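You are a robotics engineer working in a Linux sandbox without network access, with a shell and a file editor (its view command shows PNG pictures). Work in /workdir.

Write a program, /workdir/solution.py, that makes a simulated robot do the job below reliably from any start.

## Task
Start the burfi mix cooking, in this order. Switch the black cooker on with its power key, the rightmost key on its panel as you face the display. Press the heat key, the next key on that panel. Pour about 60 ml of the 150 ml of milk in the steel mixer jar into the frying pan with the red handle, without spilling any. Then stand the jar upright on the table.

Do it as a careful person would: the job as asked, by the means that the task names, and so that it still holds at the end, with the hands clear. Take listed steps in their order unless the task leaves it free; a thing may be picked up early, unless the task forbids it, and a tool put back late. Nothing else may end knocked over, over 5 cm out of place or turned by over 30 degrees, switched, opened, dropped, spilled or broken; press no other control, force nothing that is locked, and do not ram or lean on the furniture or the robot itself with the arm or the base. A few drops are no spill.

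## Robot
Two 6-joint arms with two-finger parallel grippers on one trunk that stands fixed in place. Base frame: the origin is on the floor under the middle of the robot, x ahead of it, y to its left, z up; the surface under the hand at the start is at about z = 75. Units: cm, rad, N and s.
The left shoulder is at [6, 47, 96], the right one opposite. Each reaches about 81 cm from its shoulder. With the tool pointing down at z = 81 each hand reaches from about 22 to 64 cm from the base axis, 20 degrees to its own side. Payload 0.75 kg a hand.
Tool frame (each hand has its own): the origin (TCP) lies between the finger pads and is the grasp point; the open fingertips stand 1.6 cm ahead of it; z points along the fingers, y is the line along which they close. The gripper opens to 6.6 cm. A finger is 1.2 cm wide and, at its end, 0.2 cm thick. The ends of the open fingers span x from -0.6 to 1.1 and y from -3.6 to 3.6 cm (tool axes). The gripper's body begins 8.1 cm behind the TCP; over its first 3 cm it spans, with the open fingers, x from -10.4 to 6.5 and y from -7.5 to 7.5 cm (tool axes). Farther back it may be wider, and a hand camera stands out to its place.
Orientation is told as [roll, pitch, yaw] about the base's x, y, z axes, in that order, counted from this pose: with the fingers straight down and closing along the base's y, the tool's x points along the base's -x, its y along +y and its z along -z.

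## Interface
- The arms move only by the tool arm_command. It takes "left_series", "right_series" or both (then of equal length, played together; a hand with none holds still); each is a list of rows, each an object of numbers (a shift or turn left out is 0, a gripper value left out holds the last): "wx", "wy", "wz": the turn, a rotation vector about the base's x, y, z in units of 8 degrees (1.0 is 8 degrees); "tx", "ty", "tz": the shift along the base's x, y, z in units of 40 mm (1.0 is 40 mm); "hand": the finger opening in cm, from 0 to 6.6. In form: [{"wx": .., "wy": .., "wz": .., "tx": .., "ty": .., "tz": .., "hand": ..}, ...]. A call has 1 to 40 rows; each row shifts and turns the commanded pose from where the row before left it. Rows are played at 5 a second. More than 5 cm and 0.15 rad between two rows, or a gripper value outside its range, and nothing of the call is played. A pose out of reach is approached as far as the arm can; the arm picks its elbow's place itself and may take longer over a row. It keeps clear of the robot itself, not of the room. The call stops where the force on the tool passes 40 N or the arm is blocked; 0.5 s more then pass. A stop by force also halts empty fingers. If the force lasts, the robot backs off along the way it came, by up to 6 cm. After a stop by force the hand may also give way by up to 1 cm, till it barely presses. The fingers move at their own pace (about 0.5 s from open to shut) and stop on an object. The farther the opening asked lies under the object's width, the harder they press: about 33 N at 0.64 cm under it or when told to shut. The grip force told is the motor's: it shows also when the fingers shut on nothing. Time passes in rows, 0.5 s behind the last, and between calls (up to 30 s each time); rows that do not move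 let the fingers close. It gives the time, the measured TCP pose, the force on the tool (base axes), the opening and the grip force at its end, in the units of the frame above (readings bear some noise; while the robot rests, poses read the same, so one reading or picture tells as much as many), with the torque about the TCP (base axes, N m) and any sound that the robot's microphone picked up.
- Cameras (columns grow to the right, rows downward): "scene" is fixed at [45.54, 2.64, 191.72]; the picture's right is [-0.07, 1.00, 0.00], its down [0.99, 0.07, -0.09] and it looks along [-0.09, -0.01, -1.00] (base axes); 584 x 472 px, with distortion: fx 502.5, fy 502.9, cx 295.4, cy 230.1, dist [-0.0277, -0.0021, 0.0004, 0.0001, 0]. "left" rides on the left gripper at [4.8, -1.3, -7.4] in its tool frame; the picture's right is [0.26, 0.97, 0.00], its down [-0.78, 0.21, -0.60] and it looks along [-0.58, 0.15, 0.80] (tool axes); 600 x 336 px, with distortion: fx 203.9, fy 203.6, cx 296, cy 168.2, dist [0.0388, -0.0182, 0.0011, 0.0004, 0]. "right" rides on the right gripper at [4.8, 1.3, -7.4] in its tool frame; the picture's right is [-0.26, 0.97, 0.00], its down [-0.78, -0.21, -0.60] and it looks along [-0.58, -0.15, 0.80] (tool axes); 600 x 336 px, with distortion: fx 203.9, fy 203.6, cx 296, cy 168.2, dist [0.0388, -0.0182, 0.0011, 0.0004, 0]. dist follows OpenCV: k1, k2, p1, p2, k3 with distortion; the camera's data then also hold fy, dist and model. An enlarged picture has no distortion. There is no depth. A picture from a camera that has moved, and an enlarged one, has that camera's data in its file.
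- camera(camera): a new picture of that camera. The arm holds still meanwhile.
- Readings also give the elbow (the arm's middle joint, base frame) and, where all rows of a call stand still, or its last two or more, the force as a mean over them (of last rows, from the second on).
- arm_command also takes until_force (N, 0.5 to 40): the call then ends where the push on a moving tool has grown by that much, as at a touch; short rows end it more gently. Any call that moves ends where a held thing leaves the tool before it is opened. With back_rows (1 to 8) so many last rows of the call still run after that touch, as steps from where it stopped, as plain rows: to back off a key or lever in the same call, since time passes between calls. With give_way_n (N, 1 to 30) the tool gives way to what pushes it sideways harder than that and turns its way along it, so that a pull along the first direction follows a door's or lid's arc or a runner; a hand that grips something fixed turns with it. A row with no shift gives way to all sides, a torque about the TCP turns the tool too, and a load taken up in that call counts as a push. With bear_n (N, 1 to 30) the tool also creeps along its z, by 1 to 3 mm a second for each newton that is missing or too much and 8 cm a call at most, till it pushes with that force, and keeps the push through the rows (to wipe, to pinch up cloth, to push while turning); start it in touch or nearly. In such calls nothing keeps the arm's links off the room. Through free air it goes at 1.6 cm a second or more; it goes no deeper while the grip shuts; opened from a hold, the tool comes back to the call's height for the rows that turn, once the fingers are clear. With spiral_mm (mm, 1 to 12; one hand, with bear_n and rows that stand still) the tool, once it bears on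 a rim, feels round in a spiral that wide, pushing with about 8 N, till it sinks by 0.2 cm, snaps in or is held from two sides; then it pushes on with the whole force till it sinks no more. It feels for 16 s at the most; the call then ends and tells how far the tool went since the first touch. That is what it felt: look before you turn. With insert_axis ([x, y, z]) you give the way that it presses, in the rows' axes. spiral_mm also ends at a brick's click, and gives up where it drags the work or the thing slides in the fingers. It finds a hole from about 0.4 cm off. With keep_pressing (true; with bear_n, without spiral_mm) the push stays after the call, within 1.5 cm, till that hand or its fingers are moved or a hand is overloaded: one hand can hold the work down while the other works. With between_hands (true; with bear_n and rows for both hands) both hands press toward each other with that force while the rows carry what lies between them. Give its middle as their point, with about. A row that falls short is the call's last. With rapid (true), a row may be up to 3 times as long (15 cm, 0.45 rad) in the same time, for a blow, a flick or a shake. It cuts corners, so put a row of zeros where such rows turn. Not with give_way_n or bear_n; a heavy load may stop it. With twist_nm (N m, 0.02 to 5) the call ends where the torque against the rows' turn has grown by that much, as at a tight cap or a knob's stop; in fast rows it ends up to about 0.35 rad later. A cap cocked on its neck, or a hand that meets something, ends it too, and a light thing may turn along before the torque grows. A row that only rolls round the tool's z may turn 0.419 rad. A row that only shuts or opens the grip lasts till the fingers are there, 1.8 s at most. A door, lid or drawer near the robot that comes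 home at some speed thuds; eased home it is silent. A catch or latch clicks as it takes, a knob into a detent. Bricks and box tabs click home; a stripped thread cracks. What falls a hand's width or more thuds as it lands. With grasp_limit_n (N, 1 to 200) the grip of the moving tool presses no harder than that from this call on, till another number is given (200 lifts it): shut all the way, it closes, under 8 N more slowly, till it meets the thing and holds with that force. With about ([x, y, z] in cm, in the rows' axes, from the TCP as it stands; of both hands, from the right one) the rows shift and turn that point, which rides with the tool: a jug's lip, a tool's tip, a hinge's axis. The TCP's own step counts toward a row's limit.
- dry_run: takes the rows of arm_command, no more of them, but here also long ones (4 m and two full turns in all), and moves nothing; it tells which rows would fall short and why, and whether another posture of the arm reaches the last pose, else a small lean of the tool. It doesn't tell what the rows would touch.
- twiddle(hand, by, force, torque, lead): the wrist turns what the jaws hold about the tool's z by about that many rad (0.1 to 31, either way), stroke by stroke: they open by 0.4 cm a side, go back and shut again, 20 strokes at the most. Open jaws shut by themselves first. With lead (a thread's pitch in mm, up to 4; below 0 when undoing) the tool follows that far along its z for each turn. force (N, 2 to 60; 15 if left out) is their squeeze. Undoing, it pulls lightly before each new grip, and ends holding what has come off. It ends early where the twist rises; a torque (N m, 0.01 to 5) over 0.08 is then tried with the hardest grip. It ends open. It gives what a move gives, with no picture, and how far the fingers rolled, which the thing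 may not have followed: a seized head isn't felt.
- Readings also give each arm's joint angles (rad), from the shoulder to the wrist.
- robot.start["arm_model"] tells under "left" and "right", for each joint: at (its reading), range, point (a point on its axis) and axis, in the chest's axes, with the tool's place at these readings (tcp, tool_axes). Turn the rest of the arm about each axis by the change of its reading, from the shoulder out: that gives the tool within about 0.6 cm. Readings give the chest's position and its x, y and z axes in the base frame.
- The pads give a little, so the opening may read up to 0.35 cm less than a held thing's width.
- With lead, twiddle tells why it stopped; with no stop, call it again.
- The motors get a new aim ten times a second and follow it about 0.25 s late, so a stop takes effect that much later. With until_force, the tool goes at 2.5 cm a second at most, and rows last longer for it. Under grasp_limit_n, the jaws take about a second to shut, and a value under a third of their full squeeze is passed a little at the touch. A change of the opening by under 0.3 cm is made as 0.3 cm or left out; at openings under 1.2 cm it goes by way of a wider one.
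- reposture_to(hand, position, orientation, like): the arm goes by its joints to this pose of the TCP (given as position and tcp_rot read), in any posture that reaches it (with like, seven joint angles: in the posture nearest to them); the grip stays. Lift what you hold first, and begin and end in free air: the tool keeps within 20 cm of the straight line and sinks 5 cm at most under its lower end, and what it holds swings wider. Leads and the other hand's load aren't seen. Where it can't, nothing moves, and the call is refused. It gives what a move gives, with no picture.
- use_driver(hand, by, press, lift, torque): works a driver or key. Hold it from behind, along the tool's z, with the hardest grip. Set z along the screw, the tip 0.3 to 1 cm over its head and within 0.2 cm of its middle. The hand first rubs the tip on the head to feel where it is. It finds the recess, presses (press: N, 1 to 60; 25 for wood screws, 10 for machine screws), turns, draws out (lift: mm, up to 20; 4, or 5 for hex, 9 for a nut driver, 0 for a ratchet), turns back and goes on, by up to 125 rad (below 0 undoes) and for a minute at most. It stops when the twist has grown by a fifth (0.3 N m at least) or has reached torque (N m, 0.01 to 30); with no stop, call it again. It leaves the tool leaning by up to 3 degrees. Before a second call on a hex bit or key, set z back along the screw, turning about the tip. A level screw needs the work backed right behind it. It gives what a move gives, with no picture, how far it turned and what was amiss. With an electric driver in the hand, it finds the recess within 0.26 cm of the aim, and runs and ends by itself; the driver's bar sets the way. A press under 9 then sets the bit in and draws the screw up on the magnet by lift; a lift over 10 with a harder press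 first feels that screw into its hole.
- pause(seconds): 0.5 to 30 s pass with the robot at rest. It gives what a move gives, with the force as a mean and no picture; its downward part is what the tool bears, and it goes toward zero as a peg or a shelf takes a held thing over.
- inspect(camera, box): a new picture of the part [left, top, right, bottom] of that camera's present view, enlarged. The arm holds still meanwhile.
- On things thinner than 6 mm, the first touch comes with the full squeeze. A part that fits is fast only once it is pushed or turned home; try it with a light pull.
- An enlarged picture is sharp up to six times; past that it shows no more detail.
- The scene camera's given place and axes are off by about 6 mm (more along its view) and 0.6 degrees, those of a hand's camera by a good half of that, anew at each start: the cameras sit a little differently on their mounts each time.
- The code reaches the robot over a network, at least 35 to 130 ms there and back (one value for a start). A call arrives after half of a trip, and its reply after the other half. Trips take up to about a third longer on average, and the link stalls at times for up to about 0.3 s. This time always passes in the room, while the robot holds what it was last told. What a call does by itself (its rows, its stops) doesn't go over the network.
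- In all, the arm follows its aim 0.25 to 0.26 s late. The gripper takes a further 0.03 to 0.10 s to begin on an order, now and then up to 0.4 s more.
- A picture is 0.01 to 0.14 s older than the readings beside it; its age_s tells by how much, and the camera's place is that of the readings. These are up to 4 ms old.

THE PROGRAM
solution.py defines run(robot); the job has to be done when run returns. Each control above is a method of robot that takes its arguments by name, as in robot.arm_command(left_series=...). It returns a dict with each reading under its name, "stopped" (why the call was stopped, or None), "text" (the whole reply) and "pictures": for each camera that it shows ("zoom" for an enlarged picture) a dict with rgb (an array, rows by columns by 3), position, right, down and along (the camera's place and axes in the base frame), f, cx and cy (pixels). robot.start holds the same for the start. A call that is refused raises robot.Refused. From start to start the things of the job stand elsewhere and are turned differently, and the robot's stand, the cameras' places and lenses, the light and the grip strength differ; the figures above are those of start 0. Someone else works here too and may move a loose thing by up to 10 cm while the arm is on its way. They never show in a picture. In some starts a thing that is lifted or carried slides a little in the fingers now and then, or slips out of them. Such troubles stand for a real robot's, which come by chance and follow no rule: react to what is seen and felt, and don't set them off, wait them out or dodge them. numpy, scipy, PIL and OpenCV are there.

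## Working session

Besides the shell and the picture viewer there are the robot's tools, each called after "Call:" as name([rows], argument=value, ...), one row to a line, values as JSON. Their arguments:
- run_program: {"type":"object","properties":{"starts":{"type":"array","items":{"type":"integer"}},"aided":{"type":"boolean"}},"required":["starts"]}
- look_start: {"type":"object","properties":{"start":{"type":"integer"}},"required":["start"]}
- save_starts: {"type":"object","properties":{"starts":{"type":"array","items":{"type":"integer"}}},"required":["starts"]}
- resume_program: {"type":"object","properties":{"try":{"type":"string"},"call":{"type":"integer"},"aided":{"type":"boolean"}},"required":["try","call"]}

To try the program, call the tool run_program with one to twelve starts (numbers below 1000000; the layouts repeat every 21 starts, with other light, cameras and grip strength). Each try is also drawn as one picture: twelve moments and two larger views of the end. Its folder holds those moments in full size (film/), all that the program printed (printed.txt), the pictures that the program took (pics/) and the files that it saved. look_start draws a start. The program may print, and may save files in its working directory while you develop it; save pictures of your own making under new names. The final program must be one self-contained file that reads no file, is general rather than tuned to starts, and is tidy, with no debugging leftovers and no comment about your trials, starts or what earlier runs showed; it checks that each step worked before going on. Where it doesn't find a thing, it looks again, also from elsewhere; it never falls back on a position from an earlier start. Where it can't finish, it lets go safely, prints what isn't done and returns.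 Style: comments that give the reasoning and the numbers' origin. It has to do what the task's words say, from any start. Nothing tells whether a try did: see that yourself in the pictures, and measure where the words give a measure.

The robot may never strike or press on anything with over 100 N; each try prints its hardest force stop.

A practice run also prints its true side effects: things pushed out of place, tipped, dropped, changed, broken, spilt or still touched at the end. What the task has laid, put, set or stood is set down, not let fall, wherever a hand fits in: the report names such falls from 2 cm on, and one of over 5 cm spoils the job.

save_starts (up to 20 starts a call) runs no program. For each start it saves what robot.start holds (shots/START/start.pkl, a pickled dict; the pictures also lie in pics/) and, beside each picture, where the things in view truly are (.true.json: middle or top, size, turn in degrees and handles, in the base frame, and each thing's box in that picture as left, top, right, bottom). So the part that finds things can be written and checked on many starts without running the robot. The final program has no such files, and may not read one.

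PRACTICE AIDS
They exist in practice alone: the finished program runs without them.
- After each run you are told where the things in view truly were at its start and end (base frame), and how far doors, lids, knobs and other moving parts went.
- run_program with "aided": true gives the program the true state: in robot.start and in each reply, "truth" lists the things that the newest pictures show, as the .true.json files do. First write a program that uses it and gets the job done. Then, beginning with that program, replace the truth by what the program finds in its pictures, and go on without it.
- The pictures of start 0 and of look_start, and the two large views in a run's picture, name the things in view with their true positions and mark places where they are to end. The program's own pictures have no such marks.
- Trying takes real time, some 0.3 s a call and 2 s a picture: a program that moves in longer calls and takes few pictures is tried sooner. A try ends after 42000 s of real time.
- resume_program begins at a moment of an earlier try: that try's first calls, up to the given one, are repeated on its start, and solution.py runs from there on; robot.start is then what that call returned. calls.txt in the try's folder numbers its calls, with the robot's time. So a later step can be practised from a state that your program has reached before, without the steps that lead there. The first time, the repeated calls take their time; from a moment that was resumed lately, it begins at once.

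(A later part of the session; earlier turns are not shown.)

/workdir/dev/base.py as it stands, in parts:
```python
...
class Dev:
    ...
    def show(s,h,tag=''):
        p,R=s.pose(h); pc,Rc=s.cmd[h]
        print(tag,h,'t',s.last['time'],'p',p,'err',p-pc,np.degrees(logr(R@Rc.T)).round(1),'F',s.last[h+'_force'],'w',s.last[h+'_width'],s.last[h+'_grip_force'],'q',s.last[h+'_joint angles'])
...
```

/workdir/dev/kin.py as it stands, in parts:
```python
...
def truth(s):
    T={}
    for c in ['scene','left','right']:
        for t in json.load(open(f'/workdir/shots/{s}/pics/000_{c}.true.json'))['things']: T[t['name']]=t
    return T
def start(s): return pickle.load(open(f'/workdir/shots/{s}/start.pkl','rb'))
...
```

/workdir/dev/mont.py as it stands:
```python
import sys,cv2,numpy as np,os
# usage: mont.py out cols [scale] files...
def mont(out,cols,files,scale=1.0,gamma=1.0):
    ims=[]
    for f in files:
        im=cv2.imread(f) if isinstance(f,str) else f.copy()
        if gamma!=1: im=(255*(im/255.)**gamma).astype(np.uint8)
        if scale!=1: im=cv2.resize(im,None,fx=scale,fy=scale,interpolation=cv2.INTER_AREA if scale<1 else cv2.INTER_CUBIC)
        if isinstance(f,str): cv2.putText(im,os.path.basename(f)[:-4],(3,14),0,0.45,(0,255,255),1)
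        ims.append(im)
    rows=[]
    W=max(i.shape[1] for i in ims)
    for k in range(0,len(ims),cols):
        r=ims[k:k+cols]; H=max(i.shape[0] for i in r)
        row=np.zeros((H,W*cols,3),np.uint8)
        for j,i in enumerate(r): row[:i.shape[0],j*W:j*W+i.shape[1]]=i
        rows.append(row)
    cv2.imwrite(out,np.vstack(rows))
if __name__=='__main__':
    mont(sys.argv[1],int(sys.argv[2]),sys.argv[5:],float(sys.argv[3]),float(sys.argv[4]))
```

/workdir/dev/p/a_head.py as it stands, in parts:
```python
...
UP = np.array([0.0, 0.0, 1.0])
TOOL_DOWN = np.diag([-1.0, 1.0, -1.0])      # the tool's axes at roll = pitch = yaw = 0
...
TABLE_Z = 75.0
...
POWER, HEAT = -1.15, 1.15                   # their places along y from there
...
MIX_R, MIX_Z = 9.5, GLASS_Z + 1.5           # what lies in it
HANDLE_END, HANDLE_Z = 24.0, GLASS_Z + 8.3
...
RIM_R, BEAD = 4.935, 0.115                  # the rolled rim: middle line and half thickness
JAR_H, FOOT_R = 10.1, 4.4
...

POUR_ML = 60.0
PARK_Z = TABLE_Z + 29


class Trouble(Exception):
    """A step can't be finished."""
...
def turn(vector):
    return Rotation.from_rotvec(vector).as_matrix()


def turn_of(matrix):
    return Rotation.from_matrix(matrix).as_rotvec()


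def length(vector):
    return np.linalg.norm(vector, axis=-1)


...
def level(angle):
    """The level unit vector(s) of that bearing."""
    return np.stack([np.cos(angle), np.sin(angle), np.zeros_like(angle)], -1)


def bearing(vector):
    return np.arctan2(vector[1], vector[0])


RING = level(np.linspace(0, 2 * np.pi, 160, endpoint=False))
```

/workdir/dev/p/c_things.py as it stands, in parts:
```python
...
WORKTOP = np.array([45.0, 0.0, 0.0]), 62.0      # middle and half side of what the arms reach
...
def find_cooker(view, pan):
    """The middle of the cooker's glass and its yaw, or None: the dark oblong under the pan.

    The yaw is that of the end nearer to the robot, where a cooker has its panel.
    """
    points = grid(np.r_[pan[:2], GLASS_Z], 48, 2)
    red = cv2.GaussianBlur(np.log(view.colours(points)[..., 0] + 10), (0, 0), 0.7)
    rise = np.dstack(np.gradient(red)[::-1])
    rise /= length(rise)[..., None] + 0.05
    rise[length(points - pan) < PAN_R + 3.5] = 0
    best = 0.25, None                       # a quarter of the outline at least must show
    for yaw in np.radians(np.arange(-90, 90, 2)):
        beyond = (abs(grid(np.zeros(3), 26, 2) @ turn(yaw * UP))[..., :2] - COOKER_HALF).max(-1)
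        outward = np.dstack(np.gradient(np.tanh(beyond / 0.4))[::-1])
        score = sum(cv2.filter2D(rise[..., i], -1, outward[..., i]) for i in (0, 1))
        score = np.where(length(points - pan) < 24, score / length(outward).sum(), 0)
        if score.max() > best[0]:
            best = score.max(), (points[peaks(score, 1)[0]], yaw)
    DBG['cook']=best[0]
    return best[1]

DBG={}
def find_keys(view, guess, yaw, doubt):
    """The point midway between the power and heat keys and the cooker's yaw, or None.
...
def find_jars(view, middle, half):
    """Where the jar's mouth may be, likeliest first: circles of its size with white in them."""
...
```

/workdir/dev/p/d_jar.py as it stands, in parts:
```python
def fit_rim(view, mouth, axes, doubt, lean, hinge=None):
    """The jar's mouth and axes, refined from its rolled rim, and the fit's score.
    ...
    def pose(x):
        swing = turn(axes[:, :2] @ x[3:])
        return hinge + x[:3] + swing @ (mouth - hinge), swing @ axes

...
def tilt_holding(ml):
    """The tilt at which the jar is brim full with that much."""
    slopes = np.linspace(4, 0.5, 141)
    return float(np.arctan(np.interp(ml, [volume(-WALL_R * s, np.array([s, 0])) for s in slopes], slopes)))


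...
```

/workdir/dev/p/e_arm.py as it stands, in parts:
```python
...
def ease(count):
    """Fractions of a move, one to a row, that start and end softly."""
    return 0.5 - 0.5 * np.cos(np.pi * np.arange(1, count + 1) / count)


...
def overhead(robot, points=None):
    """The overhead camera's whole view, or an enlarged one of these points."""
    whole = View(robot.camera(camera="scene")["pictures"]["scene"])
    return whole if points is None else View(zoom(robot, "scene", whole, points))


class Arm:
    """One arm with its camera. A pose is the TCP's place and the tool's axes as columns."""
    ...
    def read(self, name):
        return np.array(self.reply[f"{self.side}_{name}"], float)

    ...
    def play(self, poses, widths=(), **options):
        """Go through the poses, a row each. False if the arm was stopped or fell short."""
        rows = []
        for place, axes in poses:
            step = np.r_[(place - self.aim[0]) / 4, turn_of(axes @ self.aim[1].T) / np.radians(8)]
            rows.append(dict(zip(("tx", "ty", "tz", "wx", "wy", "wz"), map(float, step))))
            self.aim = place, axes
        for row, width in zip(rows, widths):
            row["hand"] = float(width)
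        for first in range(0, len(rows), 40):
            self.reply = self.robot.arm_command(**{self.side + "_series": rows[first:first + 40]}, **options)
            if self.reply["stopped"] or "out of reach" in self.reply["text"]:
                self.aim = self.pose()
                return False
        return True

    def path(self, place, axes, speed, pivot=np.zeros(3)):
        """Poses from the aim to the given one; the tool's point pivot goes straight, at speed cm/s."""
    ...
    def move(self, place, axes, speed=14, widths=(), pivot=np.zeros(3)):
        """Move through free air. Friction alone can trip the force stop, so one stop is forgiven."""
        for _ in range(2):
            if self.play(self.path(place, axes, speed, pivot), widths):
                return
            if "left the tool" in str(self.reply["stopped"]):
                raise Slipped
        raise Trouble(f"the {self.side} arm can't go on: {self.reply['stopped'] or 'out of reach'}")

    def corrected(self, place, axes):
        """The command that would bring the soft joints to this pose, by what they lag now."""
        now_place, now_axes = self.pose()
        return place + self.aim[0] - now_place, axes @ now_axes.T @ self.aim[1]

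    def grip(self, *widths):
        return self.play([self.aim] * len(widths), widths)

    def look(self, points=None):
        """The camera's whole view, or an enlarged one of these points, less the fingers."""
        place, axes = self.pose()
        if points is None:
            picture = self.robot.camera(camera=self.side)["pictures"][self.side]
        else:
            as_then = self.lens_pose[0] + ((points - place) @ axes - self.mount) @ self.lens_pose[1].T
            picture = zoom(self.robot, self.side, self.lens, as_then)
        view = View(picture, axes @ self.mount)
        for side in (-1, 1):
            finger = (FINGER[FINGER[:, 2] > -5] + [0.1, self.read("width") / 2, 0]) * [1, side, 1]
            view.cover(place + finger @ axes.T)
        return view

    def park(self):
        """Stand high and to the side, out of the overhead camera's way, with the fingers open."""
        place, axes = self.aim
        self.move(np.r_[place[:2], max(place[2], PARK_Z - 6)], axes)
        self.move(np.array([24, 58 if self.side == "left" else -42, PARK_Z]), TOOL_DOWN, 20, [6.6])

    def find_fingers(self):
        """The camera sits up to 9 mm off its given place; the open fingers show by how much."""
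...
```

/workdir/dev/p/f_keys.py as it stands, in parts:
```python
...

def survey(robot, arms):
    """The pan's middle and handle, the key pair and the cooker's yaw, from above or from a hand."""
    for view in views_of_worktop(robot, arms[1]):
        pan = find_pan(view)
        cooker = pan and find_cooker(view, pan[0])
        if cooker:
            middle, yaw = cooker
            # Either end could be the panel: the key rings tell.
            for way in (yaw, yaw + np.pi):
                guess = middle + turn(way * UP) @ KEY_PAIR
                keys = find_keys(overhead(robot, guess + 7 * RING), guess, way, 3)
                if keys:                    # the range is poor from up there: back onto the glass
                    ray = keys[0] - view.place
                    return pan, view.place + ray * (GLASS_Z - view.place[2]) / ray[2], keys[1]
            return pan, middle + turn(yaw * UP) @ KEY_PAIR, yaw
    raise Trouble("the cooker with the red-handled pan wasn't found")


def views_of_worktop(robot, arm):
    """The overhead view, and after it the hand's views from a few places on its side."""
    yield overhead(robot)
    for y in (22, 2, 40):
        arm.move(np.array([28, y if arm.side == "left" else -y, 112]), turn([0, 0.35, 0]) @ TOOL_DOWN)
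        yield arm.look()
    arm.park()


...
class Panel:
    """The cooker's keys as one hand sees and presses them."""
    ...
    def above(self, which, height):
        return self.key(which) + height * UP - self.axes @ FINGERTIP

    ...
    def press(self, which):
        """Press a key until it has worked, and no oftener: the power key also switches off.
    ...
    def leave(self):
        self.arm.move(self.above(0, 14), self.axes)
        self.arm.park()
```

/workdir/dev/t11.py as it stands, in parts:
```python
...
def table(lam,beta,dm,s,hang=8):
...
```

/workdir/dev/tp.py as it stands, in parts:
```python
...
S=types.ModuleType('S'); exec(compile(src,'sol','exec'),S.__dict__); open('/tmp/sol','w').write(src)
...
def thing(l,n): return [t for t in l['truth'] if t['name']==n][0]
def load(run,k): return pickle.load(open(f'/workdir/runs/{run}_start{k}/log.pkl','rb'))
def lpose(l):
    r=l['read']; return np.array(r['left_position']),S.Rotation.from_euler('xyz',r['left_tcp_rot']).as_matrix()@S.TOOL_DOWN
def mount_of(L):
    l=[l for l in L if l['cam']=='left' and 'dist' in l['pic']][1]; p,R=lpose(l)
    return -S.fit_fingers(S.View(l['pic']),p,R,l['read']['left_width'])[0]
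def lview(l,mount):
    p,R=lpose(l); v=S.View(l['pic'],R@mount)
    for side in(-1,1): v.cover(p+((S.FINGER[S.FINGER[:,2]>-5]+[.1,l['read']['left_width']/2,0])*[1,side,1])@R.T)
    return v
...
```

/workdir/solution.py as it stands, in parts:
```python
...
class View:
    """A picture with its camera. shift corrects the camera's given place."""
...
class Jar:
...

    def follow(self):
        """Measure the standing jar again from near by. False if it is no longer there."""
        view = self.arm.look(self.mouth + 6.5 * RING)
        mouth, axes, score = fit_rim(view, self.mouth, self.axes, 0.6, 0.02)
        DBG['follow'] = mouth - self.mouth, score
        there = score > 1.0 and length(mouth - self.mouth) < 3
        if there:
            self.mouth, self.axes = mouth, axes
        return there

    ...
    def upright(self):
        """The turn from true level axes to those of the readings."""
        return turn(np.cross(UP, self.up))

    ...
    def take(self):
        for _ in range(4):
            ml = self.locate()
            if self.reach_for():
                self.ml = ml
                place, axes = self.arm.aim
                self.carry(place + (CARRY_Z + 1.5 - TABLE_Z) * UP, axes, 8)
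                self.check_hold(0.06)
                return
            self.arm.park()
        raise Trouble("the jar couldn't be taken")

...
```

View /workdir/view/a.png

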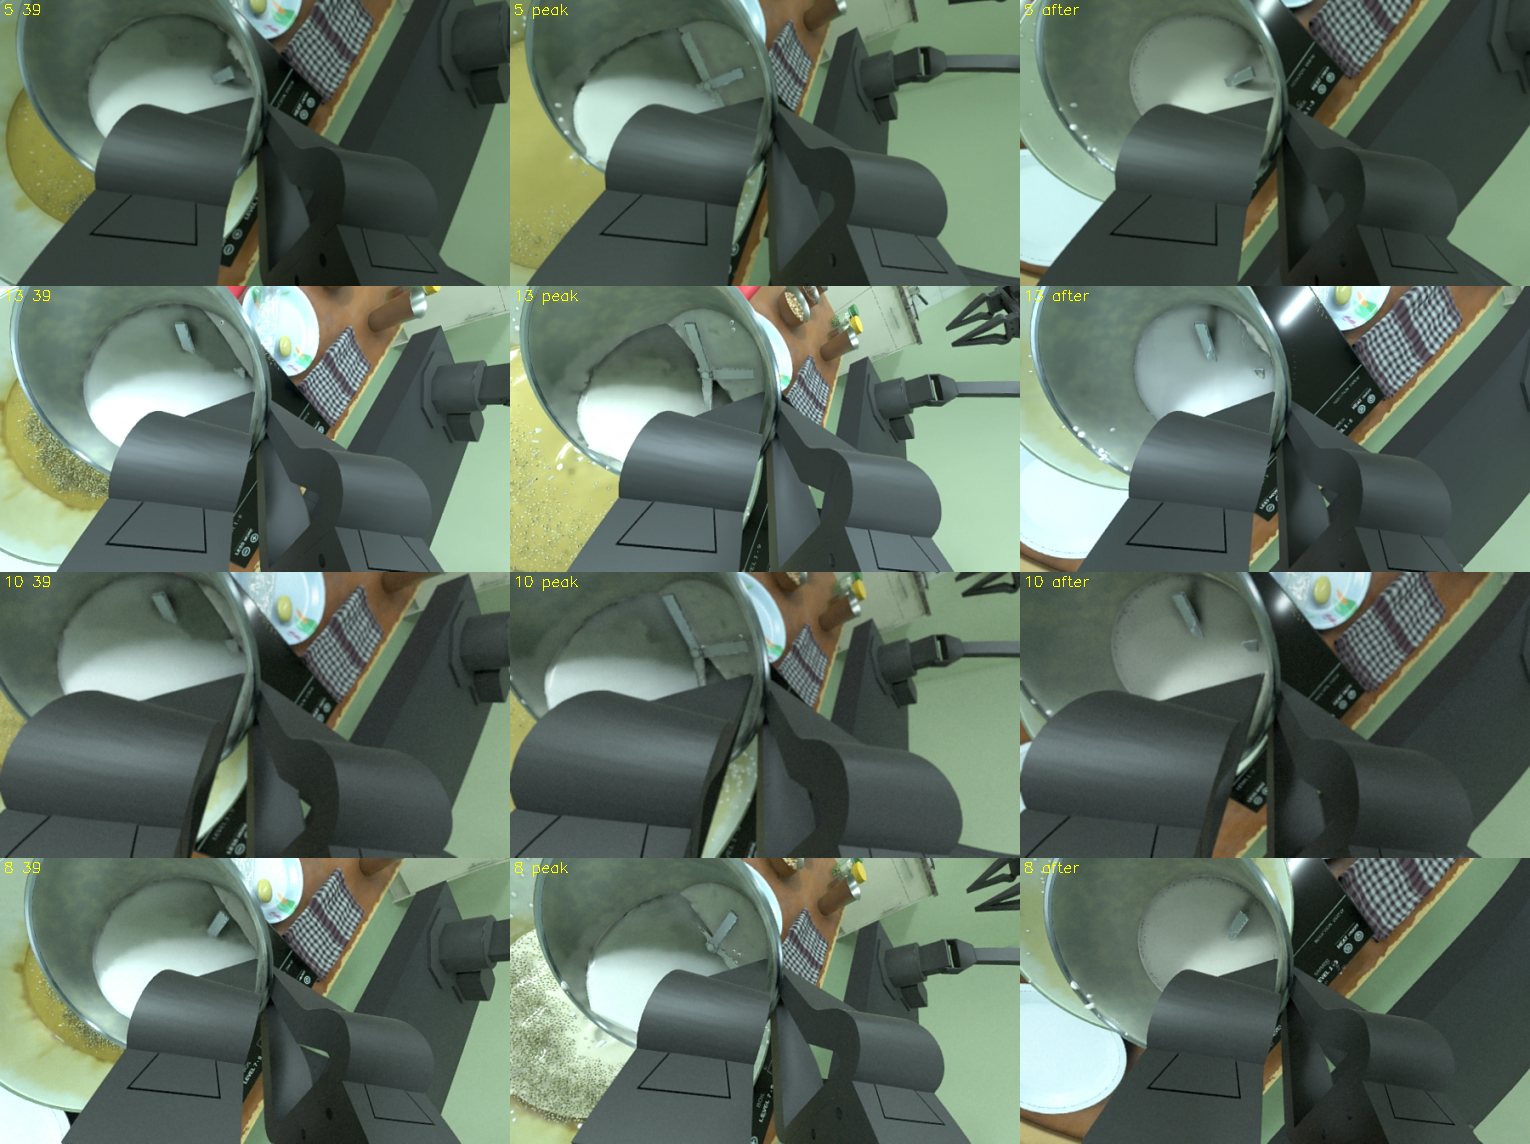

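```bash
cd /workdir/dev
cat > a_.py <<'E'
from tp import *
for run,ks in(('014',(0,1,5,6,7,8,9,10,11,13)),('015',(0,5,10,13,8,17))):
  for k in ks:
    L=load(run,k); m=mount_of(L)
    l=[l for l in L if l['tag']=='jar' and l['cam']=='left'][-1]; j=np.array(thing(l,'mixer jar')['centre'])+[0,0,5]
    p,R=lpose(l); g=p+R@S.TAKEN_MOUTH-S.UP
    M,F,q=S.fit_rim(lview(l,m),g,np.eye(3),.6,.05)
    l2=[l for l in L if l['tag']=='26'][-1]; p,R=lpose(l2); M2,F2,q2=S.fit_rim(lview(l2,m),p+R@S.TAKEN_MOUTH,R@S.TAKEN_AXES,.3,.06,hinge=p+R@S.PINCH)
    mo,ax=(M2-p)@R,R.T@F2; o=[]
    for t in('26','peak'):
        l3=[l for l in L if l['tag']==t][-1]; p,R=lpose(l3); o.append(np.array(thing(l3,'mixer jar')['centre'])-p-R@(mo-5*ax[:,2]))
    print(run,k,'grasp',j-M,round(q,1),'26',o[0],'peak',o[1])
E
python a_.py
```

```text
014 0 grasp [-0.05  0.41 -1.11] 1.7 26 [ 0.21 -0.37 -0.78] peak [-0.84 -0.68 -1.88]
014 1 grasp [-0.66 -0.54  0.45] 1.6 26 [-0.22  0.11  0.25] peak [1.22 0.26 1.24]
014 5 grasp [-0.13  0.77 -0.99] 1.6 26 [ 0.26  0.01 -0.79] peak [-0.93 -0.48 -1.28]
014 6 grasp [0.34 0.26 0.27] 1.4 26 [-0.05  0.24 -0.13] peak [0.52 0.28 0.22]
014 7 grasp [ 0.14 -0.27 -0.07] 1.7 26 [-0.34 -0.02 -0.25] peak [-0.04  0.56 -0.18]
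014 8 grasp [-0.08  0.24 -0.64] 1.8 26 [ 0.01  0.34 -0.96] peak [-0.83 -0.74 -1.1 ]
014 9 grasp [-0.29  0.31 -0.34] 1.7 26 [-0.03 -0.35 -0.1 ] peak [-0.16 -0.18 -0.27]
014 10 grasp [-0.42  0.52 -0.28] 1.6 26 [-0.02 -0.02 -0.79] peak [-1.01 -0.99 -0.9 ]
014 11 grasp [ 0.01  0.02 -0.45] 1.6 26 [-0.22 -0.3  -0.19] peak [-0.56 -0.44 -0.64]
014 13 grasp [ 0.22  0.3  -0.51] 1.9 26 [-0.03  0.48 -0.75] peak [-0.41 -0.45 -0.58]
015 0 grasp [-0.14  0.4  -1.18] 1.7 26 [ 0.22 -0.43 -0.75] peak [-0.79 -0.69 -2.1 ]
015 5 grasp [-0.09  0.7  -0.91] 1.7 26 [ 0.33 -0.   -0.78] peak [-0.84 -0.44 -1.45]
015 10 grasp [-0.48  0.51 -0.27] 1.6 26 [ 0.35  0.19 -0.75] peak [-0.85 -0.8  -1.14]
015 13 grasp [ 0.29  0.32 -0.49] 1.9 26 [-0.06  0.47 -0.82] peak [-0.49 -0.42 -0.56]
015 8 grasp [-0.05  0.35 -0.74] 1.7 26 [ 0.12  0.39 -0.92] peak [-0.8  -0.74 -1.18]
015 17 grasp [0.14 0.03 0.52] 1.6 26 [-0.58  0.94 -0.19] peak [1.04 0.75 1.04]
```

```bash
cd /workdir/dev; cp -r p p_old; cat > p/g_pour.py <<'E'
# --------------------------------------------------------------------------------------- jar

# The jar's axes and mouth in the tool's, as it is taken. The pads lie flat on the wall, which
# flares by 5 degrees; 8 degrees of lean toward the camera bring the wrist nearer when pouring.
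TAKEN_AXES = turn([np.radians(-5), 0, 0]) @ turn([0, np.radians(-8), 0]) @ TOOL_DOWN
PINCH = np.array([0.2, 0.0, -1.6])          # where the rim passes between the fingers
TAKEN_MOUTH = PINCH - RIM_R * TAKEN_AXES[:, 1]
LIP = level(np.radians(-35))                # jar axes: the side that pours, opposite the camera
VANTAGE = np.array([-5.0, 0.0, 14.0])       # from the mouth: the camera sees it clear of the fingers

SHOULDER = np.array([6.0, 47.0, 96.0])
WRIST = np.array([0.0, 0.0, -20.0])         # tool axes
WRIST_REACH = 56.5                          # of 60.6; nearer full stretch the force reading runs wild
SAG = 3.7                                   # the most that the loaded arm stays below its command

CARRY_Z = HANDLE_Z + 1.5                    # least heights of the jar's lowest point
POUR_Z = MIX_Z + 4.0
CARRY_TILT = 0.15
GAUGE_TILT = np.radians(26)                 # the milk lies still and well below the lip
POUR_RATE = np.radians(8)                   # a second; a trickle would cling to the outside
HELD_BACK = 12.5                            # the milk stands 3 mm over the lip, on 42 square cm


class Jar:
    """The jar as one hand sees, takes, tips and sets it down."""

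    def __init__(self, arm):
        self.arm = arm
        self.ml = 150.0                     # the task's figure until it is gauged
        self.stood = None                   # its mouth and axes on the table, base frame
        self.taken = None                   # the tool's axes as it was taken; None unless held
        self.mouth = self.axes = None       # while it is held, in the tool's frame
        self.up = UP                        # true up, in the frame of the readings
        self.has_run = False                # whether it was tipped since it was last taken

    # Standing on the table.

    def locate(self):
        """Find the standing jar, first where it was last, and gauge its milk."""
        if self.stood:
            if self.inspect(self.stood[0]):
                return
            self.arm.park()
        for view in views_of_worktop(self.arm):
            for guess, score in find_jars(view, *WORKTOP):
                if score > 0.7 and length(guess[:2] - SHOULDER[:2]) < 55 and self.inspect(guess):
                    return
        raise Trouble("the jar wasn't found standing upright on the table")

    def inspect(self, guess):
        """Look at the spot from 20 cm, askew, and measure the jar if it is there or nearby."""
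        arm = self.arm
        arm.move(guess + VANTAGE, TOOL_DOWN, 20, [6.6])
        candidates = find_jars(arm.look(), guess, 16)
        for mouth, _ in sorted(candidates, key=lambda c: 0.01 * length(c[0] - guess) - c[1]):
            if length(mouth - guess) > 4:
                guess = mouth
                arm.move(guess + VANTAGE, TOOL_DOWN)
                mouth = find_jars(arm.look(), guess, 5)[0][0]
            for _ in range(4):
                view = arm.look(mouth + 7 * RING)
                mouth, axes, rim_score = fit_rim(view, mouth, np.eye(3), 0.8, 0.05)
                if rim_score < 1.0 or abs(mouth[2] - TABLE_Z - JAR_H) > 2.5:
                    break
                ml, _, milk_score = fit_milk(view, mouth, axes, self.ml, axes[:, 2], 35, 0.01)
                if milk_score > 1.45:       # a sloshing shoreline is ragged, and reads low
                    break
                arm.wait(2)
            else:
                milk_score += 1             # it has had time enough to settle
            if rim_score >= 1.0 and abs(mouth[2] - TABLE_Z - JAR_H) <= 2.5 and milk_score > 1.45:
                self.stood, self.ml = (mouth, axes), ml
                return True
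        return False

    def follow(self):
        """Measure the standing jar again from near by. False if it is no longer there."""
        view = self.arm.look(self.stood[0] + 6.5 * RING)
        mouth, axes, score = fit_rim(view, *self.stood, 0.6, 0.02)
        there = score > 1.0 and length(mouth - self.stood[0]) < 3
        if there:
            self.stood = mouth, axes
        return there

    def take(self):
        """Pinch the wall and lift the jar. False, with the hand clear, if the pinch fails."""
        arm = self.arm
        self.has_run = False
        axes = self.stood[1] @ TAKEN_AXES.T
        arm.move(self.stood[0] - axes @ TAKEN_MOUTH + 5.5 * UP, axes, 10)
        for height in (1.0, 0.0):
            if not self.follow():
                break
            place, _ = arm.corrected(self.stood[0] - axes @ TAKEN_MOUTH + height * UP, axes)
            if not arm.play(arm.path(place, axes, 5)):
                break
        else:
            # Shut slowly: a knock on the wall sets the milk sloshing.
            arm.grip(*np.arange(6.0, 1.0, -0.35), 0, 0, 0, 0)
            if 0.1 < arm.read("width") < 1.0:
                place, self.taken = arm.pose()
                self.mouth, self.axes = (self.stood[0] - place) @ self.taken, self.taken.T @ self.stood[1]
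                self.up = self.stood[1][:, 2]
                self.carry(arm.aim[0] + (CARRY_Z + SAG - TABLE_Z) * UP, arm.aim[1], 8)
                self.check_hold()
                return True
        self.let_go()
        return False

    def let_go(self):
        arm = self.arm
        arm.grip(*np.linspace(max(1.2, arm.read("width")), 6.6, 7))
        self.taken = None
        arm.move(arm.aim[0] + 8 * UP, arm.aim[1], 8)

    # In the hand.

    def check_hold(self):
        """Measure how the jar sits in the fingers, for it may slide and turn about the pinch."""
        place, axes = self.arm.pose()
        if self.arm.read("width") < 0.1:
            raise Slipped
        mouth, frame = place + axes @ self.mouth, axes @ self.axes
        view = self.arm.look(mouth + 5.2 * RING @ frame.T)
        fits = [fit_rim(view, mouth, frame, doubt, lean, hinge=place + axes @ PINCH)
                for doubt, lean in ((0.2, 0.03), (0.5, 0.1))]
        mouth, frame, _ = max(fits, key=lambda fit: fit[2])
        self.mouth, self.axes = (mouth - place) @ axes, axes.T @ frame
        return view, mouth, frame

    def find_up(self):
        """Take the level from the milk's surface, once it lies still: the readings are degrees off."""
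        for _ in range(3):
            self.arm.wait(2)
            _, self.up, score = fit_milk(*self.check_hold(), self.ml, self.up, 1, 0.06)
            if score > 1.2:
                return

    def tilt(self):
        return float(np.arccos(self.up @ self.arm.pose()[1] @ self.axes[:, 2]))

    def tipped(self, pan, tilt, height):
        """The command that tips the jar over the pan, with its lowest point at height or above.

        The wrist lies beyond the mouth, so the mouth points to the shoulder's side to leave it
        in reach: 58 degrees off the straight line, which keeps the last joint off its limit.
        The foot stays 7 cm behind the pan's middle: the stream falls in the middle, and what
        runs down the outside drips within the pan too.
        """
        way = bearing(SHOULDER - pan) - np.radians(58)
        frame = turn(np.cross(UP, self.up)) @ turn(way * UP) @ turn([0, tilt, 0]) @ turn(-bearing(LIP) * UP)
        axes = frame @ self.axes.T
        # The standing jar showed the readings' error in height; the pan is half as far out again.
        height += SAG + 1.5 * (self.stood[0][2] - JAR_H - TABLE_Z)
        foot = np.r_[pan[:2], height] - 7.0 * level(way)
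        place = foot - frame @ (FOOT_R * LIP - JAR_H * UP) - axes @ self.mouth
        out = place + axes @ WRIST - SHOULDER
        beyond = length(out[:2]) - np.sqrt(WRIST_REACH ** 2 - out[2] ** 2)
        return place - max(beyond, 0) * level(bearing(out)), axes

    def carry(self, place, axes, speed=10):
        self.arm.move(place, axes, speed, pivot=self.mouth - JAR_H / 2 * self.axes[:, 2])

    def pour(self, pan, ml):
        """Tip the jar to where it holds that much less, let it run, and right it again."""
        arm = self.arm
        for tilt, height in ((CARRY_TILT, CARRY_Z), (GAUGE_TILT, POUR_Z + 2)):
            # Someone may have moved the pan; with the arm over it, it doesn't always show.
            seen = find_pan(overhead(arm.robot))
            if seen and 1.5 < length(seen[0] - pan) < 15:
                pan = seen[0]
                self.carry(*self.tipped(pan, CARRY_TILT, CARRY_Z))
            self.carry(*self.tipped(pan, tilt, height), 9)
        self.find_up()
        self.carry(*self.tipped(pan, GAUGE_TILT, POUR_Z + 2))
        peak = tilt_holding(self.ml - ml - HELD_BACK)
        self.ml, self.has_run = self.ml - ml, True
        aim, height = GAUGE_TILT, POUR_Z + 2
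        # The joints' lag changes on the way, so it is read once more just short of the peak.
        for goal, rest in ((peak - np.radians(5), 0), (peak, 10)):
            more = goal - self.tilt()
            rows = [self.tipped(pan, aim + f * more, height + f * (POUR_Z - height))
                    for f in ease(max(2, round(5 * more / POUR_RATE)))]
            aim, height = aim + more, POUR_Z
            if not arm.play(rows + rows[-1:] * rest):
                break
        else:
            # Back slowly, since speed adds to the friction that the force stop goes by.
            arm.play([self.tipped(pan, aim + f * (CARRY_TILT - aim), POUR_Z + min(1, 4 * f) * (CARRY_Z - POUR_Z))
                      for f in ease(22)])
        self.carry(*self.tipped(pan, CARRY_TILT, CARRY_Z), 6)

    def above_spot(self, height):
        """The tool's pose with the jar upright, that high over where it stood."""
        axes = turn(np.cross(self.taken @ self.axes[:, 2], self.stood[1][:, 2])) @ self.taken
        return self.stood[0] - axes @ self.mouth + height * UP, axes

    def stand(self):
        """Set the jar down where it stood and open the fingers once the table bears it."""
        arm = self.arm
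        self.carry(*self.above_spot(CARRY_Z + SAG - TABLE_Z), 14)
        self.check_hold()
        self.carry(*self.above_spot(4), 12)
        self.carry(*arm.corrected(*self.above_spot(1.5)), 5)
        free_lag, free_force = arm.pose()[0][2] - arm.aim[0][2], arm.read("force")[2]
        for _ in range(10):
            arm.play([(arm.aim[0] - 0.5 * UP, arm.aim[1])])
            if arm.pose()[0][2] - arm.aim[0][2] - free_lag > 0.75 or arm.read("force")[2] - free_force > 8:
                break
        self.let_go()


E
cat > p/h_run.py <<'E'
# --------------------------------------------------------------------------------------- job

def add_milk(jar, pan):
    """Pour, stand the jar and gauge it on the table; again while too little has run out."""
    poured = extra = 0.0
    jar.locate()
    for _ in range(6):
        before = jar.ml
        if before < POUR_ML - poured + 10:
            raise Trouble(f"only {before:.0f} ml are left in the jar")
        try:
            if jar.take():
                jar.pour(pan, POUR_ML - poured + extra)
                jar.stand()
        except Slipped:
            print("The jar slipped out of the fingers; milk may have been spilled.")
            jar.taken = None
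            jar.arm.park()
        jar.locate()
        if jar.has_run:
            poured += before - jar.ml
            if poured > POUR_ML - ENOUGH:
                return poured
            # The readings' share in a shortfall will recur, a slide in the fingers won't.
            extra += min((POUR_ML - poured) / 2, 4)
    raise Trouble(f"only {poured:.0f} ml have been poured")


def withdraw(jar, arms):
    """Stand the jar if it is still held, and take the hands out of the way."""
    for arm in arms:
        try:
            if arm is jar.arm and jar.taken is not None:
                jar.stand()
            arm.park()
        except (Trouble, Slipped, arm.robot.Refused) as trouble:
            print(f"The {arm.side} hand couldn't withdraw: {trouble!r}.")


def run(robot):
    left, right = Arm(robot, "left"), Arm(robot, "right")
    jar = Jar(left)
    to_do = ["switching the cooker on", "pressing the heat key", "pouring the milk and standing the jar"]
    try:
        for arm in (left, right):
            arm.park()
            arm.find_fingers()
        pan, keys, yaw = survey(right)
        panel = Panel(right, pan, keys, yaw)
        for key in (POWER, HEAT):
            panel.press(key)
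            to_do.pop(0)
        panel.leave()
        poured = add_milk(jar, pan[0])
        print(f"The cooker is on and heating, {poured:.0f} ml were poured, and the jar stands upright.")
    except (Trouble, robot.Refused) as trouble:
        withdraw(jar, (left, right))
        print(f"Stopped, because {trouble}. Not done: {', '.join(to_do)}.")
E
python - <<'E'
import re
def sub(f,*pairs):
    s=open(f).read()
    for a,b in pairs:
        assert a in s,(f,a); s=s.replace(a,b)
    s=re.sub(r"(?m)^\s*DBG[\[.=].*\n","",s); open(f,'w').write(s)
sub('p/a_head.py',("POUR_ML = 60.0\n","POUR_ML = 60.0\nENOUGH = 8.0                                # a shortfall under this isn't worth a second pour\n"))
sub('p/c_things.py',("    DBG['cook']=best[0]\n    return best[1]\n\nDBG={}\n","    return best[1]\n\n\n"))
sub('p/d_jar.py')
sub('p/e_arm.py',('''            if self.reply["stopped"] or "out of reach" in self.reply["text"]:
                self.aim = self.pose()
''','''            if self.reply["stopped"] or "out of reach" in self.reply["text"]:
                self.aim = self.pose()
                if "left the tool" in str(self.reply["stopped"]):
                    raise Slipped
'''),('''            if "left the tool" in str(self.reply["stopped"]):
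                raise Slipped
        raise Trouble''','''        raise Trouble'''),('''    def look(self''','''    def wait(self, seconds):
        self.reply = self.robot.pause(seconds=seconds)

    def look(self'''))
sub('p/f_keys.py',("def survey(robot, arms):","def survey(arm):"),("views_of_worktop(robot, arms[1])","views_of_worktop(arm)"),("overhead(robot, guess","overhead(arm.robot, guess"),("def views_of_worktop(robot, arm):","def views_of_worktop(arm):"),("yield overhead(robot)","yield overhead(arm.robot)"))
s=open('p/g_pour.py').read()
a=s.index("            for _ in range(4):\n                view = arm.look(mouth + 7"); b=s.index("    def follow")
s=s[:a]+'''            if self.gauge(mouth):
                return True
        return False

    def gauge(self, mouth):
        """Measure the jar that stands about there, and its milk. False if there is none."""
        for seconds in (2, 2, 3, 0):
            view = self.arm.look(mouth + 7 * RING)
            mouth, axes, score = fit_rim(view, mouth, np.eye(3), 0.8, 0.05)
            if score < 1.0 or abs(mouth[2] - TABLE_Z - JAR_H) > 2.5:
                return False
            ml, _, score = fit_milk(view, mouth, axes, self.ml, axes[:, 2], 35, 0.01)
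            if score > 1.45 or not seconds:
                break
            self.arm.wait(seconds)          # a sloshing shoreline is ragged, and reads low
        if score > 0.9:
            self.stood, self.ml = (mouth, axes), ml
        return score > 0.9

'''+s[b:]
open('p/g_pour.py','w').write(s)
E
grep -n DBG p/*.py
cat > hook2.py <<'E'


# ---- dev hook
import pickle,sys
np.set_printoptions(precision=2, suppress=True, linewidth=200)
LOG=[]
def where():
    f=sys._getframe(2); o=[]
    while f:
        n=f.f_code.co_name
        if n in('survey','press','locate','gauge','follow','take','check_hold','find_up','pour','stand','withdraw','find_fingers'): o.append(n)
        f=f.f_back
    return '.'.join(o[::-1])
class Spy:
    def __init__(s,r): s.r=r; s.start=r.start; s.Refused=r.Refused; s.last=r.start; s.truth={t['name']:t for t in r.start.get('truth',[])}; s.n=0
    def __getattr__(s,name):
        def call(**kw):
            r=getattr(s.r,name)(**kw); s.n+=1; tag=where()
            for t in r.get('truth',[]): s.truth[t['name']]=t
            if 'left_position' in r: s.last=r
            for c,p in r.get('pictures',{}).items():
                LOG.append(dict(tag=tag,n=s.n,cam=kw.get('camera'),pic=p,read={k:v for k,v in s.last.items() if k not in('pictures','text','truth','arm_model')},truth=r.get('truth'),fits=[]))
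            if r.get('stopped') and 'until_force' not in kw or 'out of reach' in r.get('text',''): print('!!',s.n,tag,r['stopped'] or 'reach')
            if tag=='pour' and name=='arm_command' and len(kw['left_series'])>10 and not any(kw['left_series'][-1].values()) or tag=='pour' and name=='arm_command' and max(map(abs,kw['left_series'][-1].values()))<1e-6 and len(kw['left_series'])>10:
                s.camera(camera='left'); LOG[-1]['tag']='peak'; LOG[-1]['tilt']=np.degrees(JAR[0].tilt()); print('peak',round(LOG[-1]['tilt'],1),'T',s.truth.get('mixer jar',{}).get('tilt'))
            return r
        return call
def logged(f):
    def g(*a,**k):
        o=f(*a,**k); LOG[-1]['fits'].append((f.__name__,o)); return o
    return g
fit_rim,fit_milk,find_pan=map(logged,(fit_rim,fit_milk,find_pan))
JAR=[]; _init=Jar.__init__
def _i(s,a): JAR.append(s); _init(s,a)
Jar.__init__=_i
_run=run
def run(robot):
    spy=Spy(robot)
    try: _run(spy); overhead(spy,[l['fits'][0][1][0] for l in LOG if l['tag']=='survey' and l['fits']][0]+22*RING)
    finally: pickle.dump(LOG,open('log.pkl','wb'))
E
./mk.sh hook2.py; python -m pyflakes ../solution.py 2>&1 | head
cat > a_.py <<'E'
from tp import *
# pan finder with the arm over it (film frames), and the two-prior hold fit
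for run,ks in(('014',(0,1,5,6,7,8,9,10,11,13)),('015',(0,5,10,13,8,17))):
  for k in ks:
    L=load(run,k); pic=dict([l for l in L if l['cam']=='scene' and 'dist' in l['pic']][0]['pic']); o=[]
    fs=sorted(glob.glob(f'/workdir/runs/{run}_start{k}/film/*.png'))
    for f in fs[2:3]+fs[5:8]:
        pic['rgb']=cv2.resize(cv2.imread(f),pic['rgb'].shape[1::-1])[:,:,::-1]; r=S.find_pan(S.View(pic)); o.append(r and r[0])
    m=mount_of(L); mouth,axes=S.TAKEN_MOUTH,S.TAKEN_AXES; h=[]
    for l in L:
        if l['cam']=='left' and 'dist' not in l['pic'] and l['tag'] in('8','26','26b','39','after0','after3','up'):
            p,R=lpose(l); v=lview(l,m); t=time.process_time()
            fits=[S.fit_rim(v,p+R@mouth,R@axes,d,q,hinge=p+R@S.PINCH) for d,q in((.2,.03),(.5,.1))]
            M,F,q=max(fits,key=lambda f:f[2]); mouth,axes=(M-p)@R,R.T@F; t=time.process_time()-t
            h.append('%.0f,%.0f'%tuple(np.degrees(S.turn_of(axes@S.TAKEN_AXES.T))[:2])+'/%.1f'%q)
    print(run,k,[None if x is None or o[0] is None else round(float(np.linalg.norm(x-o[0])),1) for x in o[1:]],*h)
print(t)
E
python a_.py
```

```text
built
python3.13: No module named pyflakes
014 0 [0.0, 0.3, 0.3] -2,2/1.6 -3,2/1.7 -3,2/1.6 -1,2/1.6 -2,2/1.6 -3,0/1.7
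014 1 [0.3, None, 0.3] -0,4/1.7 0,4/1.6 0,4/1.6 1,4/1.5 0,4/1.5 0,4/1.6
014 5 [1.4, 0.5, 33.3] -4,-1/1.6 -3,-0/1.5 -3,-0/1.5 -3,-1/1.4 -4,-1/1.4 -3,-1/1.5
014 6 [0.7, 0.3, 0.0] -1,1/1.3 -2,1/1.5 -2,0/1.5 -2,-0/1.5 -3,-0/1.5 -3,-0/1.6
014 7 [0.7, 0.3, None] -4,2/1.7 -3,2/1.6 -3,2/1.6 -1,-3/1.4 -3,-5/1.6 -3,-5/1.8
014 8 [0.0, 0.0, 0.0] -2,-1/1.8 -2,-1/1.7 -2,-1/1.7 -2,-1/1.6 -2,-1/1.6 -2,-1/1.7
014 9 [None, None, None] -1,1/1.6 -2,1/1.5 -2,1/1.5 -1,1/1.5 -0,-1/1.3 -0,-0/1.5
014 10 [0.5, None, 0.5] -2,1/1.4 -2,1/1.5 -2,1/1.5 -2,1/1.4 -1,1/1.4 -2,0/1.4
014 11 [3.7, None, 4.0] -2,0/1.6 -2,0/1.6 -2,0/1.5 -2,-0/1.5 -2,0/1.5 -2,0/1.5
014 13 [0.5, 0.3, 0.0] 0,-1/1.8 -0,-1/1.7 -0,-1/1.7 0,-3/1.5 0,-3/1.5 -0,-1/1.7
015 0 [0.3, 0.0, 0.3] -3,3/1.7 -2,3/1.6 -2,3/1.6 -2,9/1.6
015 5 [2.6, 1.2, 0.5] -3,-1/1.6 -3,-0/1.5 -3,-0/1.6 -3,-1/1.6
015 10 [0.0, 0.9, None] 0,0/1.4 -2,1/1.5 -1,1/1.5 -2,1/1.5
015 13 [0.0, 0.7, None] -0,-1/1.8 -0,-0/1.7 -0,-1/1.7 -0,-1/1.8
015 8 [0.3, 1.4, 0.0] -2,-1/1.8 -2,-1/1.7 -3,-0/1.7 -3,-1/1.7
015 17 [1.7, 0.7, None] -1,2/1.7 -1,1/1.6 -1,1/1.6 -1,1/1.6
0.18200416999999902
```

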